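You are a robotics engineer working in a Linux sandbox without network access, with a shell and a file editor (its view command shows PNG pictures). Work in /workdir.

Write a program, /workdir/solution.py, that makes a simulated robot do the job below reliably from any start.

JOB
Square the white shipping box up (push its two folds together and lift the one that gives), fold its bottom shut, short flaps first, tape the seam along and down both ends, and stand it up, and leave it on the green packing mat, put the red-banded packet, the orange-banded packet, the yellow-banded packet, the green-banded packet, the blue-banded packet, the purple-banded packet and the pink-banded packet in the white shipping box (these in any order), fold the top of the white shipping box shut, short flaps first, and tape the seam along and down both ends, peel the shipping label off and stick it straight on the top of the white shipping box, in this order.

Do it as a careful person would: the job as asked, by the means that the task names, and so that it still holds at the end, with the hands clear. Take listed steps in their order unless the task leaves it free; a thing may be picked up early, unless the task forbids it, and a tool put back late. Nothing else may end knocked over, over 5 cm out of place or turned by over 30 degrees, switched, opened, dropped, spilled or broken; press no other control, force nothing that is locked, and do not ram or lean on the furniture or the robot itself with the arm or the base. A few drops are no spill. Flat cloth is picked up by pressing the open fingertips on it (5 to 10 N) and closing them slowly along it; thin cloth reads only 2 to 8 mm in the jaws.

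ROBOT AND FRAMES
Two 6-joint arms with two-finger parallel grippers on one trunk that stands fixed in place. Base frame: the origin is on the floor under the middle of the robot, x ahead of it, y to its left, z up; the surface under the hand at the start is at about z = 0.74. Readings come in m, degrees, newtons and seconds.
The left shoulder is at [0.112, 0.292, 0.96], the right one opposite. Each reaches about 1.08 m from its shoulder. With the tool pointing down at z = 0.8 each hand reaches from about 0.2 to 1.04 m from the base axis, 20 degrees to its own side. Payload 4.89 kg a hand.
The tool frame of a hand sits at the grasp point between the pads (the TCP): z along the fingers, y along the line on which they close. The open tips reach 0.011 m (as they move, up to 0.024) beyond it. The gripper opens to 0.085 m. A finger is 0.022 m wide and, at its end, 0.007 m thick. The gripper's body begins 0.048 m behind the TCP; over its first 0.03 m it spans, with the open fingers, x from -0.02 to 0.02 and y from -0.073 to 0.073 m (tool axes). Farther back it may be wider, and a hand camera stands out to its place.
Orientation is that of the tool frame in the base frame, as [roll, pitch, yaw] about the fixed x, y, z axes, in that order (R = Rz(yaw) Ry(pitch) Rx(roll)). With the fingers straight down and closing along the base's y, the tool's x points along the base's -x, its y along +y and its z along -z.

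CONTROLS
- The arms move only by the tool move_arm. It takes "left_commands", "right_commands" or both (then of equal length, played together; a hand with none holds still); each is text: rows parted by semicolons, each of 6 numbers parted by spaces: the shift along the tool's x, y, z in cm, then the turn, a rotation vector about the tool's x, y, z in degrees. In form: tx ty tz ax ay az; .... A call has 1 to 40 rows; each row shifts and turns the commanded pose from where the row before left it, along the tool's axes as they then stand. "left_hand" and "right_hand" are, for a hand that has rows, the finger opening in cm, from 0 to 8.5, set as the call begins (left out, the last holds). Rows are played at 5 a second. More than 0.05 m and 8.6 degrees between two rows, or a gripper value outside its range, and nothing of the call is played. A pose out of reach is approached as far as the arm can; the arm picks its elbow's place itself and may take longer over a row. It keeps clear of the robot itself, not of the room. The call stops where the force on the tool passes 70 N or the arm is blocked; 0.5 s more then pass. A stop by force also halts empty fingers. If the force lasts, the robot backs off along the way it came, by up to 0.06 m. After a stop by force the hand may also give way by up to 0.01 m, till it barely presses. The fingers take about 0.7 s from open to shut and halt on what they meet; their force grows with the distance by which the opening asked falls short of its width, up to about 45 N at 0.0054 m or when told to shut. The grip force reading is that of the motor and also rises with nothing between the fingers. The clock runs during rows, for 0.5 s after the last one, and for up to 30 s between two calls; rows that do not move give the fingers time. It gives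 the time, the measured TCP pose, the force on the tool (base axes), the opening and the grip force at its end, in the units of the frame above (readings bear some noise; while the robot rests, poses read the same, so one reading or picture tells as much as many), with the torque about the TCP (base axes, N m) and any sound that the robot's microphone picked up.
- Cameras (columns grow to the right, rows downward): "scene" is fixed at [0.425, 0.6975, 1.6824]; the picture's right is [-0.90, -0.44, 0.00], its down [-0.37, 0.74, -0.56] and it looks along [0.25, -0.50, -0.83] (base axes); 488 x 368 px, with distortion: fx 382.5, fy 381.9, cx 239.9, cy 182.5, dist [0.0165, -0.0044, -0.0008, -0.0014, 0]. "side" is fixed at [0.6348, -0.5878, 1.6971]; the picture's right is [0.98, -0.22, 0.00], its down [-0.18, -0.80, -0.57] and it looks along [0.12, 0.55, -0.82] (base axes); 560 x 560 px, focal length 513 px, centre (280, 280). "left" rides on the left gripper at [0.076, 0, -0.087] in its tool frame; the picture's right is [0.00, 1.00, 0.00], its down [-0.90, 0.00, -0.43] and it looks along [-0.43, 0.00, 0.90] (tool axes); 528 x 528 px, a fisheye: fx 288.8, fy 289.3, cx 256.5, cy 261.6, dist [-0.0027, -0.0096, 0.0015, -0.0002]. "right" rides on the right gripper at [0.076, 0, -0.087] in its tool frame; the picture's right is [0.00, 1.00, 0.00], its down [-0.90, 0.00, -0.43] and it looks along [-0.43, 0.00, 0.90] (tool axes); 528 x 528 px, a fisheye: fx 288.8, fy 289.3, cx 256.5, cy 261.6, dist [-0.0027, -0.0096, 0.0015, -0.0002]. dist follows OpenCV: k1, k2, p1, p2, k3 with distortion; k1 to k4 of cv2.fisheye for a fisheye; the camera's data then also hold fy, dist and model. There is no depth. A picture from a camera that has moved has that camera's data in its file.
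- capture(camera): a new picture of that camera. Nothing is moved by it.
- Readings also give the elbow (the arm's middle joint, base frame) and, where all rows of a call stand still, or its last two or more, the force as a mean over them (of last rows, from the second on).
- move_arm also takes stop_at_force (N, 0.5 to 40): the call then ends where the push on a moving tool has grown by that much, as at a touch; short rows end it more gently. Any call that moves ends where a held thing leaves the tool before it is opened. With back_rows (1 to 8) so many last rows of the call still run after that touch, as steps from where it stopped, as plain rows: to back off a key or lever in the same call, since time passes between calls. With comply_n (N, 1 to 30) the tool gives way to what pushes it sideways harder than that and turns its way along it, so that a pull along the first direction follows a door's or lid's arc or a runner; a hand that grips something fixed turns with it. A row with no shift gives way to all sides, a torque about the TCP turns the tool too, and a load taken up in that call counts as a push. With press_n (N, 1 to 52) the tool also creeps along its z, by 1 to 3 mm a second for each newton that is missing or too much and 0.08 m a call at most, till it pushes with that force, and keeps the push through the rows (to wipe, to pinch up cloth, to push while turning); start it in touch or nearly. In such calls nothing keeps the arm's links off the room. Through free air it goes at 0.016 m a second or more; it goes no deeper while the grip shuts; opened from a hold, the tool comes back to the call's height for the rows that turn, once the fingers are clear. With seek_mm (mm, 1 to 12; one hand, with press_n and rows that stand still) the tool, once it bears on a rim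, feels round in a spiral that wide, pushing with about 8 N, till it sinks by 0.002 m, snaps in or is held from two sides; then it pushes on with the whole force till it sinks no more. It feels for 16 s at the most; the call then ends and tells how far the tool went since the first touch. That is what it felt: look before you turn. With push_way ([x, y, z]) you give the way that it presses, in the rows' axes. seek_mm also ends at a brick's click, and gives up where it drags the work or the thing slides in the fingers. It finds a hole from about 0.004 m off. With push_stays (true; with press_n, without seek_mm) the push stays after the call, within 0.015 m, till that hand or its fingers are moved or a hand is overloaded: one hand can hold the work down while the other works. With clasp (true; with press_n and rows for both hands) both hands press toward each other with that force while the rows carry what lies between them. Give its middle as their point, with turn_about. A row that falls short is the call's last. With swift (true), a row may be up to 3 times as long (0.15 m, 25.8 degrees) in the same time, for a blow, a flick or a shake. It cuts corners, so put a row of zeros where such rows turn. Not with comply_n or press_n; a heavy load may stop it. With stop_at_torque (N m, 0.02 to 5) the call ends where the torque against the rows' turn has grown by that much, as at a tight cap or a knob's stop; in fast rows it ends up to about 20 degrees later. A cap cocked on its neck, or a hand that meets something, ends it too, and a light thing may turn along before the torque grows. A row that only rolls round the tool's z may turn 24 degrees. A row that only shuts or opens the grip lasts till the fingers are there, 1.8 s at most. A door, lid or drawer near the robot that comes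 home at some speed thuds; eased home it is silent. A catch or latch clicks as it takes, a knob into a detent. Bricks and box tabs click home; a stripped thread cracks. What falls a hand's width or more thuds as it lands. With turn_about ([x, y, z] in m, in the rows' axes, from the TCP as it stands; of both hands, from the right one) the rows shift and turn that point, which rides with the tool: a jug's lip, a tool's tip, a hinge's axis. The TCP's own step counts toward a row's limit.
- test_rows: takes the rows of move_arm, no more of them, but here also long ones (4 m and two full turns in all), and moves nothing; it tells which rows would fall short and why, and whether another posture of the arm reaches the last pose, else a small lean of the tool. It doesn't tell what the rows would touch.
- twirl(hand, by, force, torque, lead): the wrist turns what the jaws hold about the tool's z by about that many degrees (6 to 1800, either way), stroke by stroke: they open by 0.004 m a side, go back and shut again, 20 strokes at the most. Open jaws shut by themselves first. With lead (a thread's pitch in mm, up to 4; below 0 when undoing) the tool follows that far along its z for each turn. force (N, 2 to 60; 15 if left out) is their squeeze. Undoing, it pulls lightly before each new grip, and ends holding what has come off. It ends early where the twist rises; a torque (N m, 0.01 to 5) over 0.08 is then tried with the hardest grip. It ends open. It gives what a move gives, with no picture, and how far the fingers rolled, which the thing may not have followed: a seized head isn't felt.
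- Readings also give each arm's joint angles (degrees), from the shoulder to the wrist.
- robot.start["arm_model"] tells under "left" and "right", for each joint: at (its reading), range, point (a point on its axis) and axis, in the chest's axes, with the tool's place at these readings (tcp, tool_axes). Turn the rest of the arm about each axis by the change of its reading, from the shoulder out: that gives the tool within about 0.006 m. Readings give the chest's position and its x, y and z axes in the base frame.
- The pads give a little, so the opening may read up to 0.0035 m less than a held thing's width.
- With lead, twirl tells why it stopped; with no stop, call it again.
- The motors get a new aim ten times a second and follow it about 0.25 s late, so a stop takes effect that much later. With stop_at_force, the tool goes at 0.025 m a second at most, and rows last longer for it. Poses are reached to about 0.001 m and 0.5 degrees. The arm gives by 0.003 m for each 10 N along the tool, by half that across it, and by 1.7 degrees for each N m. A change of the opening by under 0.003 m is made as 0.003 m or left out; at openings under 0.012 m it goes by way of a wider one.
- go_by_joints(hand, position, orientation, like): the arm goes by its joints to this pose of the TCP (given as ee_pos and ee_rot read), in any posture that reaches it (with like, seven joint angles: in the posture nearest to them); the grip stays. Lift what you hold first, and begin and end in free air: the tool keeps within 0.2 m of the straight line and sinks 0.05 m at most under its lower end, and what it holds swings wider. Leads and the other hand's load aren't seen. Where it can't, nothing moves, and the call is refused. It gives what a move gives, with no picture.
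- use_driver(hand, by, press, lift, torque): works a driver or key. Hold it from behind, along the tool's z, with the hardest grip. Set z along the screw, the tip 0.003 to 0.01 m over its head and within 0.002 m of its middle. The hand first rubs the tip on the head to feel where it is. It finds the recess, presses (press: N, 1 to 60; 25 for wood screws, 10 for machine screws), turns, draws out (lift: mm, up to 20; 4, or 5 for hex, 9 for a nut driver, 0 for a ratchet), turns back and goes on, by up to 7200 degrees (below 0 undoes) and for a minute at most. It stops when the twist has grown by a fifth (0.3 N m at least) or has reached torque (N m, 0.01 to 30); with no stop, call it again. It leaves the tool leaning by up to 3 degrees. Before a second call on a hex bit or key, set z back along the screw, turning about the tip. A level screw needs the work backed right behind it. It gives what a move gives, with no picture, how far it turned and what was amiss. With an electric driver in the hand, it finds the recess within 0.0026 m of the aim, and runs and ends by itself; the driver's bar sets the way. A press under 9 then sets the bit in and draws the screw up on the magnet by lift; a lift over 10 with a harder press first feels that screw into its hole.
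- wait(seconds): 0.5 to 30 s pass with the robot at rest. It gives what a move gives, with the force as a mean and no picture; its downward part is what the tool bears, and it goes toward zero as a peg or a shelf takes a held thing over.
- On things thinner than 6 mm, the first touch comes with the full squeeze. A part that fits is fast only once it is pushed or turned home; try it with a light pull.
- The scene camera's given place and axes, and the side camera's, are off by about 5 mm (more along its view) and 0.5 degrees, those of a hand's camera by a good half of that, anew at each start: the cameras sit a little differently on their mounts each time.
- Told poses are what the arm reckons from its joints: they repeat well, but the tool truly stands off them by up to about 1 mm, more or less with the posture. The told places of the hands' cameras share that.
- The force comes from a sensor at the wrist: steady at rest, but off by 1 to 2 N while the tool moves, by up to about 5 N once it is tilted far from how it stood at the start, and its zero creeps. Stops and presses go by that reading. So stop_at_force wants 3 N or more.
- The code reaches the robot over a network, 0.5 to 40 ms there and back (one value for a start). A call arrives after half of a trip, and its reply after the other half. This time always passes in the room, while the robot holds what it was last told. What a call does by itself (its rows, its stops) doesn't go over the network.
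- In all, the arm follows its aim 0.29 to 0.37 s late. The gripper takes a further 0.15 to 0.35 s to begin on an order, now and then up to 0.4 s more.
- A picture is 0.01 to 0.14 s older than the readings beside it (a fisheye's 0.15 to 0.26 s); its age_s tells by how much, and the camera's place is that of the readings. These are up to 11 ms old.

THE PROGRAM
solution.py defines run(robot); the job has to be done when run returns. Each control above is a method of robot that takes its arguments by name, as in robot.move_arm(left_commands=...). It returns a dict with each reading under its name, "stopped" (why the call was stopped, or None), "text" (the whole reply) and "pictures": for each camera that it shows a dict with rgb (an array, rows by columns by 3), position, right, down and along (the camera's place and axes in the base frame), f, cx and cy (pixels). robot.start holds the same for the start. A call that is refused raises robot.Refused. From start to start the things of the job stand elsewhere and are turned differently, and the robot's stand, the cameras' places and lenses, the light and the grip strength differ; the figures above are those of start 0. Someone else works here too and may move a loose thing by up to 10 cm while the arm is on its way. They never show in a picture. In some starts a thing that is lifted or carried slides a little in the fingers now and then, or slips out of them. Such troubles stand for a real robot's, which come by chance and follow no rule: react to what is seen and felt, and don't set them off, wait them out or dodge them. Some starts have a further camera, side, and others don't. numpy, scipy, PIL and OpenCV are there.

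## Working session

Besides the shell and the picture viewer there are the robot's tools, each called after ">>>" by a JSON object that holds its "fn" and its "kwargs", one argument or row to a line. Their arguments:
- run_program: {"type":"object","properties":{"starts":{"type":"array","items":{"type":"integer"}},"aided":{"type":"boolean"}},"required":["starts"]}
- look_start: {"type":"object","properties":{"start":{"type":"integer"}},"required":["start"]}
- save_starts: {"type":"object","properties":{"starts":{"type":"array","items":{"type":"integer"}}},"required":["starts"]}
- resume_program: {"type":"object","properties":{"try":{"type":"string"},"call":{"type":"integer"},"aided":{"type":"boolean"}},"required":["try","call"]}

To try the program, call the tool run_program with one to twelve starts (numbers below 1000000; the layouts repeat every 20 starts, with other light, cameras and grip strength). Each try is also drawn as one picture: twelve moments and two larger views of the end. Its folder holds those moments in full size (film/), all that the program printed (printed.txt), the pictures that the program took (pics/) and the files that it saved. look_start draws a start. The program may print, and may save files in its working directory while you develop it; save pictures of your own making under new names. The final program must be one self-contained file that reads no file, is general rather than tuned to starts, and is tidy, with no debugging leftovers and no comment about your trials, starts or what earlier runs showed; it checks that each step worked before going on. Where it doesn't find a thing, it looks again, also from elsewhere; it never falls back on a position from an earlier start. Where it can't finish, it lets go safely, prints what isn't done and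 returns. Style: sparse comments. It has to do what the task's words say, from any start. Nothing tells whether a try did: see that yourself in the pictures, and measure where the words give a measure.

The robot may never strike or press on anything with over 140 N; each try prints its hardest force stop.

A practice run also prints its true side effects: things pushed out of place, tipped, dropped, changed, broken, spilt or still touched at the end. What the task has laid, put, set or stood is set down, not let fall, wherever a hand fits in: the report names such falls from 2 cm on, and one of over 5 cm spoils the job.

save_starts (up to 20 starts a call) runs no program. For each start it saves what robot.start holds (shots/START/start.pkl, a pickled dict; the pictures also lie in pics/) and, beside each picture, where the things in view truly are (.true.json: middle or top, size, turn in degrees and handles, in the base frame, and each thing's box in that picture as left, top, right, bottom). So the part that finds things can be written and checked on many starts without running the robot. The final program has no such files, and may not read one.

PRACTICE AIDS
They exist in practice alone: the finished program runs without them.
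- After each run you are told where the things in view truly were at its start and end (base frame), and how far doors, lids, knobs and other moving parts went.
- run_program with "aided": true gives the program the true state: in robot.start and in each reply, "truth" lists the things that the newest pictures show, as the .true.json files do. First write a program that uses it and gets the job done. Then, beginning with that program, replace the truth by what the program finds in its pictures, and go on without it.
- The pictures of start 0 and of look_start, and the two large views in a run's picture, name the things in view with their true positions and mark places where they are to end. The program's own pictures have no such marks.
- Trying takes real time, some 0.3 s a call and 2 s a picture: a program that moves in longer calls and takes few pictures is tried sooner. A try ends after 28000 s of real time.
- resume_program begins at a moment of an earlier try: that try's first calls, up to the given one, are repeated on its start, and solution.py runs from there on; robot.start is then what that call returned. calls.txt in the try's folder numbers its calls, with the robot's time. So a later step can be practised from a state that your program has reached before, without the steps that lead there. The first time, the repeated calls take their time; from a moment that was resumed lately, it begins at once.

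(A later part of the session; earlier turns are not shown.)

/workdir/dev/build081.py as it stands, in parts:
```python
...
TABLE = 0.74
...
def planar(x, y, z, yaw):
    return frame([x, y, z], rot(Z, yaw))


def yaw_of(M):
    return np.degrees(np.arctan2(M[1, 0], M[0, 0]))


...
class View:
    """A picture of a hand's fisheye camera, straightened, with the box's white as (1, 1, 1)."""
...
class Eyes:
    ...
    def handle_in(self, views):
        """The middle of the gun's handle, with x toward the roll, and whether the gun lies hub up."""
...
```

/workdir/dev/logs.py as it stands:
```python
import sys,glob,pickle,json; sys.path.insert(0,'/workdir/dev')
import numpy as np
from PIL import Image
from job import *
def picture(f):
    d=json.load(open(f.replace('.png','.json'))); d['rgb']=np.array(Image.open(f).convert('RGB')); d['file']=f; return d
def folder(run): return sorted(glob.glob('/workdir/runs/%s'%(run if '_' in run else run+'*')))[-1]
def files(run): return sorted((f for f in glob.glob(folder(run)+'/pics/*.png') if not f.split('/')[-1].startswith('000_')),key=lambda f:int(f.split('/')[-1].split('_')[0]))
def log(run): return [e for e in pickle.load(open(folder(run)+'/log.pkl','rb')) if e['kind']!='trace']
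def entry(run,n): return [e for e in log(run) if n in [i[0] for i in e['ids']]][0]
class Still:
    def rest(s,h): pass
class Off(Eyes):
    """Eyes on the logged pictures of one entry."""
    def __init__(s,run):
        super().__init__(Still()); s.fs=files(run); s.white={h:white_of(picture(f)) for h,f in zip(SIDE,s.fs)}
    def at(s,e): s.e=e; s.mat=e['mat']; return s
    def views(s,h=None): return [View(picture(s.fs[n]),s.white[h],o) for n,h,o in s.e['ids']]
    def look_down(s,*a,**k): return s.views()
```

View /workdir/runs/081_start7106/film.png

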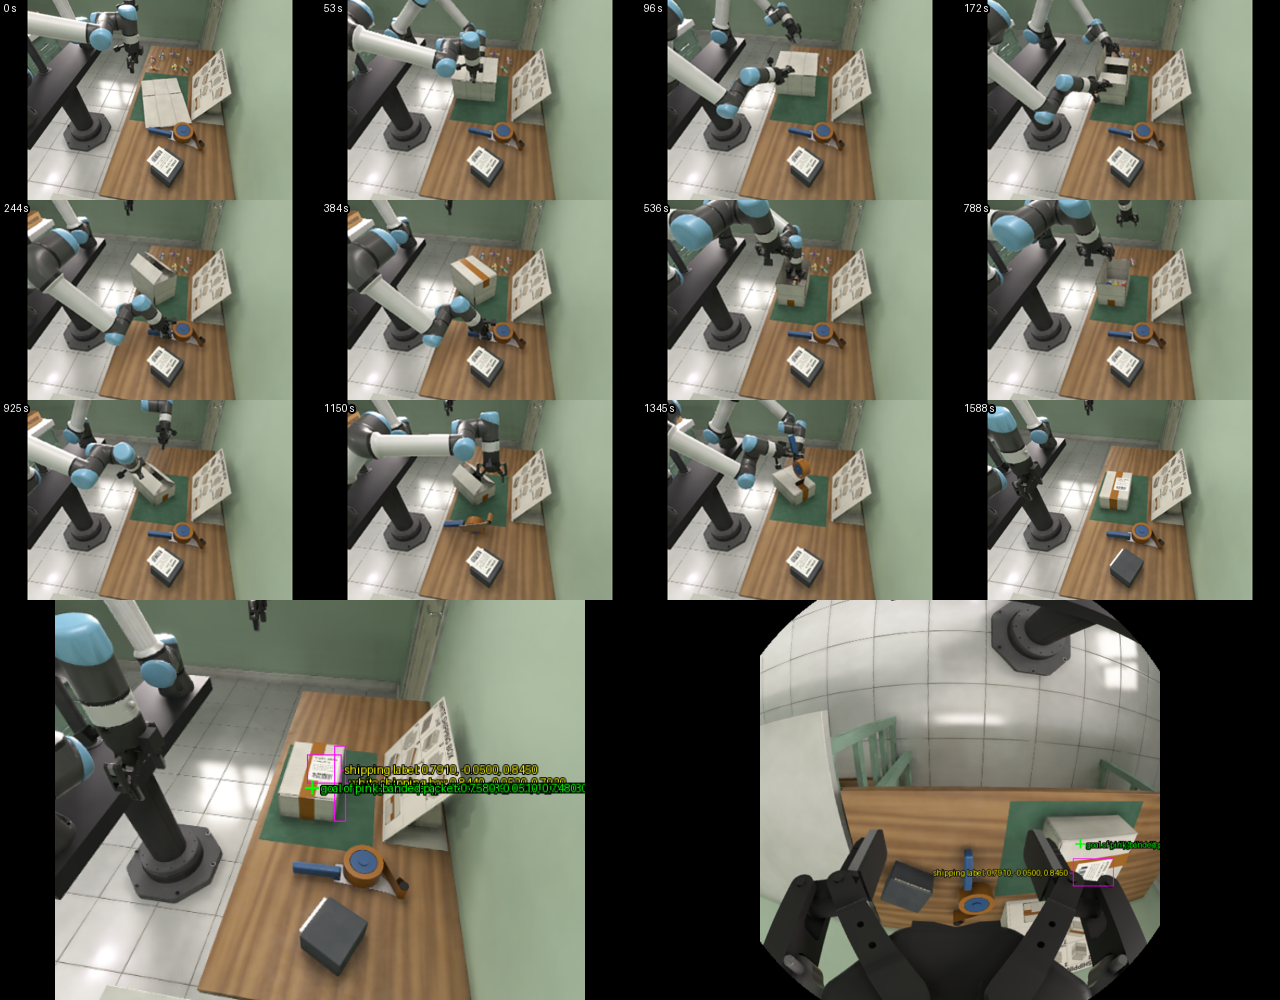

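View /workdir/v/verify0.png

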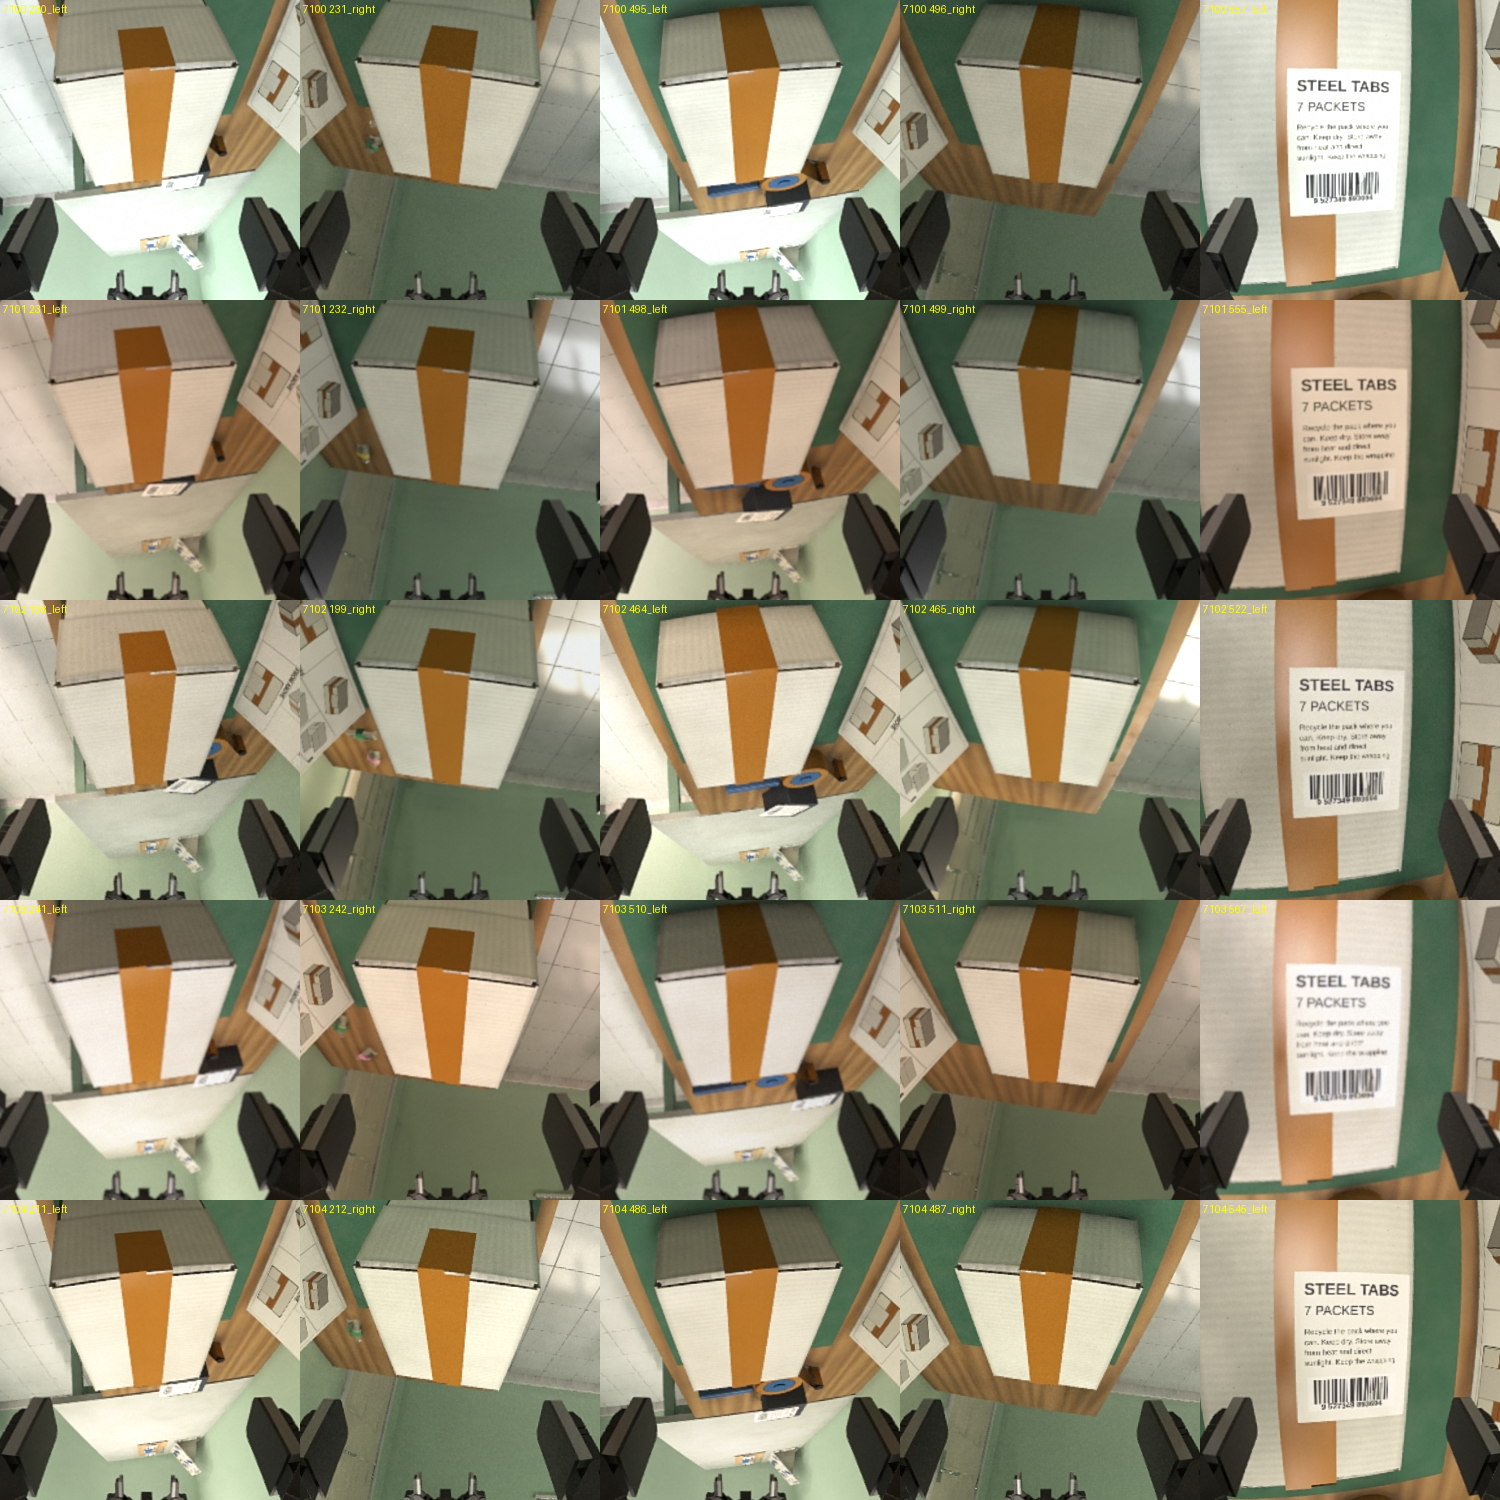

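View /workdir/v/verify5.png

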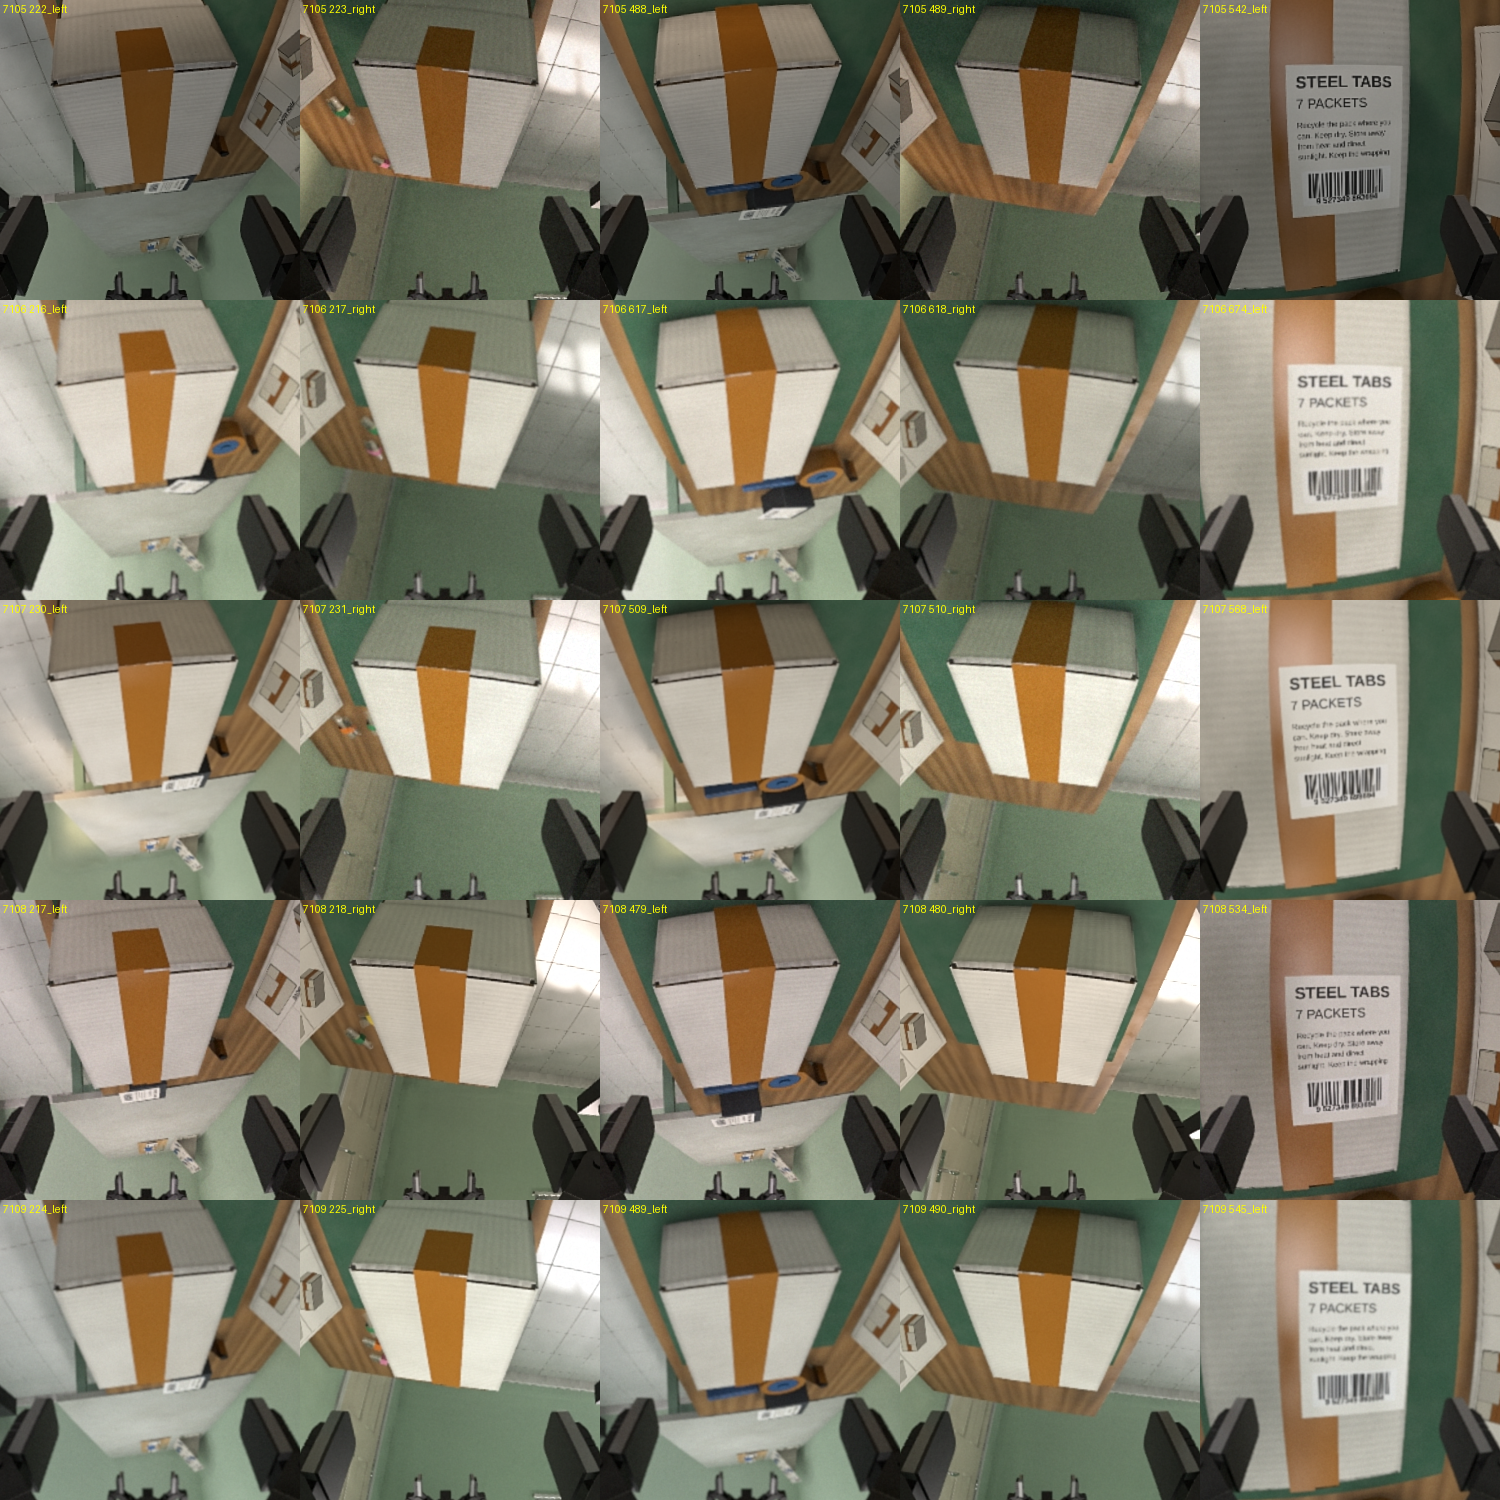

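```bash
cd /workdir && python3 - <<'E'
import sys; sys.path.insert(0,'/workdir/dev')
from logs import *
O=Off('081_start7106'); O.mat=planar(.798,-.05,TABLE,0)
for n,f in enumerate(O.fs):
    k=int(f.split('/')[-1].split('_')[0])
    if 405<k<555 and 'right' in f:
        v=View(picture(f),O.white['right'],0.085); T=O.handle_in([v])
        if T: print(n,k,v.eye.round(2),T[0][:2,3].round(3),round(yaw_of(T[0])),T[1])
E
```

```text
86 408 [ 0.9  -0.37  1.  ] [ 0.834 -0.375] 2 True
88 418 [ 0.77 -0.4   1.14] [ 0.823 -0.472] 30 False
89 427 [ 0.77 -0.4   1.14] [ 0.816 -0.466] 28 False
90 435 [ 0.77 -0.4   1.14] [ 0.809 -0.458] 28 False
91 444 [ 0.77 -0.4   1.14] [ 0.803 -0.45 ] 27 False
92 452 [ 0.77 -0.4   1.14] [ 0.796 -0.443] 26 False
93 461 [ 0.77 -0.4   1.14] [ 0.79  -0.436] 25 False
95 475 [ 0.7  -0.22  1.19] [ 0.671 -0.328] -8 False
98 481 [ 0.77 -0.4   1.14] [ 0.671 -0.335] -1 False
99 483 [ 0.67 -0.32  1.14] [ 0.673 -0.336] -5 False
101 487 [ 0.67 -0.52  1.14] [ 0.685 -0.327] 7 False
102 490 [ 0.85 -0.28  1.14] [ 0.671 -0.338] -8 False
103 493 [ 0.77 -0.4   1.14] [ 0.671 -0.333] -4 False
104 504 [ 0.77 -0.4   1.14] [ 0.695 -0.346] -24 True
109 522 [ 0.77 -0.4   1.14] [ 0.824 -0.375] 1 True
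110 525 [ 0.89 -0.37  1.  ] [ 0.829 -0.374] 1 True
```

```bash
cd /workdir && md5sum solution.py dev/build081.py && wc -l solution.py && python3 -m py_compile solution.py && echo compiled && grep -nE "open\(|imread|imwrite|np\.load|np\.save|pickle|truth|\.save\(" solution.py; grep -nE "^import|^from" solution.py; grep -c "#" solution.py; grep -n "#" solution.py | head -60
```

```text
1a7a83f09af3b1fa628b51a1bce4df1b  solution.py
1a7a83f09af3b1fa628b51a1bce4df1b  dev/build081.py
1516 solution.py
compiled
6:import re
7:from itertools import product
9:import cv2
10:import numpy as np
11:from scipy.optimize import least_squares
12:from scipy.spatial.transform import Rotation
18
19:# The box, from the middle of its walls: half length, half width, half height, height of the shut face.
25:# The tape gun as it lies: origin in its handle, x toward its head, z up.
35:# ---------------------------------------------------------------- geometry
154:# ---------------------------------------------------------------- arms
315:# ---------------------------------------------------------------- pictures
448:# ---------------------------------------------------------------- shapes, as lists of convex parts
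488:# ---------------------------------------------------------------- finding things
490:# Hue, its spread and the least saturation of each packet's band.
770:# ---------------------------------------------------------------- handling the box
808:    # The left fingers come down over the card and sweep aside what lies close to it.
843:    # Steeper hands reach a box that stands more askew.
911:# ---------------------------------------------------------------- taping
1087:# ---------------------------------------------------------------- packets
1092:# Places in the box (across, along, layer): flat, and out of the way of the short flaps when these are bent in.
1095:# Points round the fingers, knuckles and wrist, and on the camera's mount.
1100:# Departures from the plain grasp, the slightest first: mm along the packet, and degrees about its axes.
1195:# ---------------------------------------------------------------- the label
1246:# ---------------------------------------------------------------- the job
```

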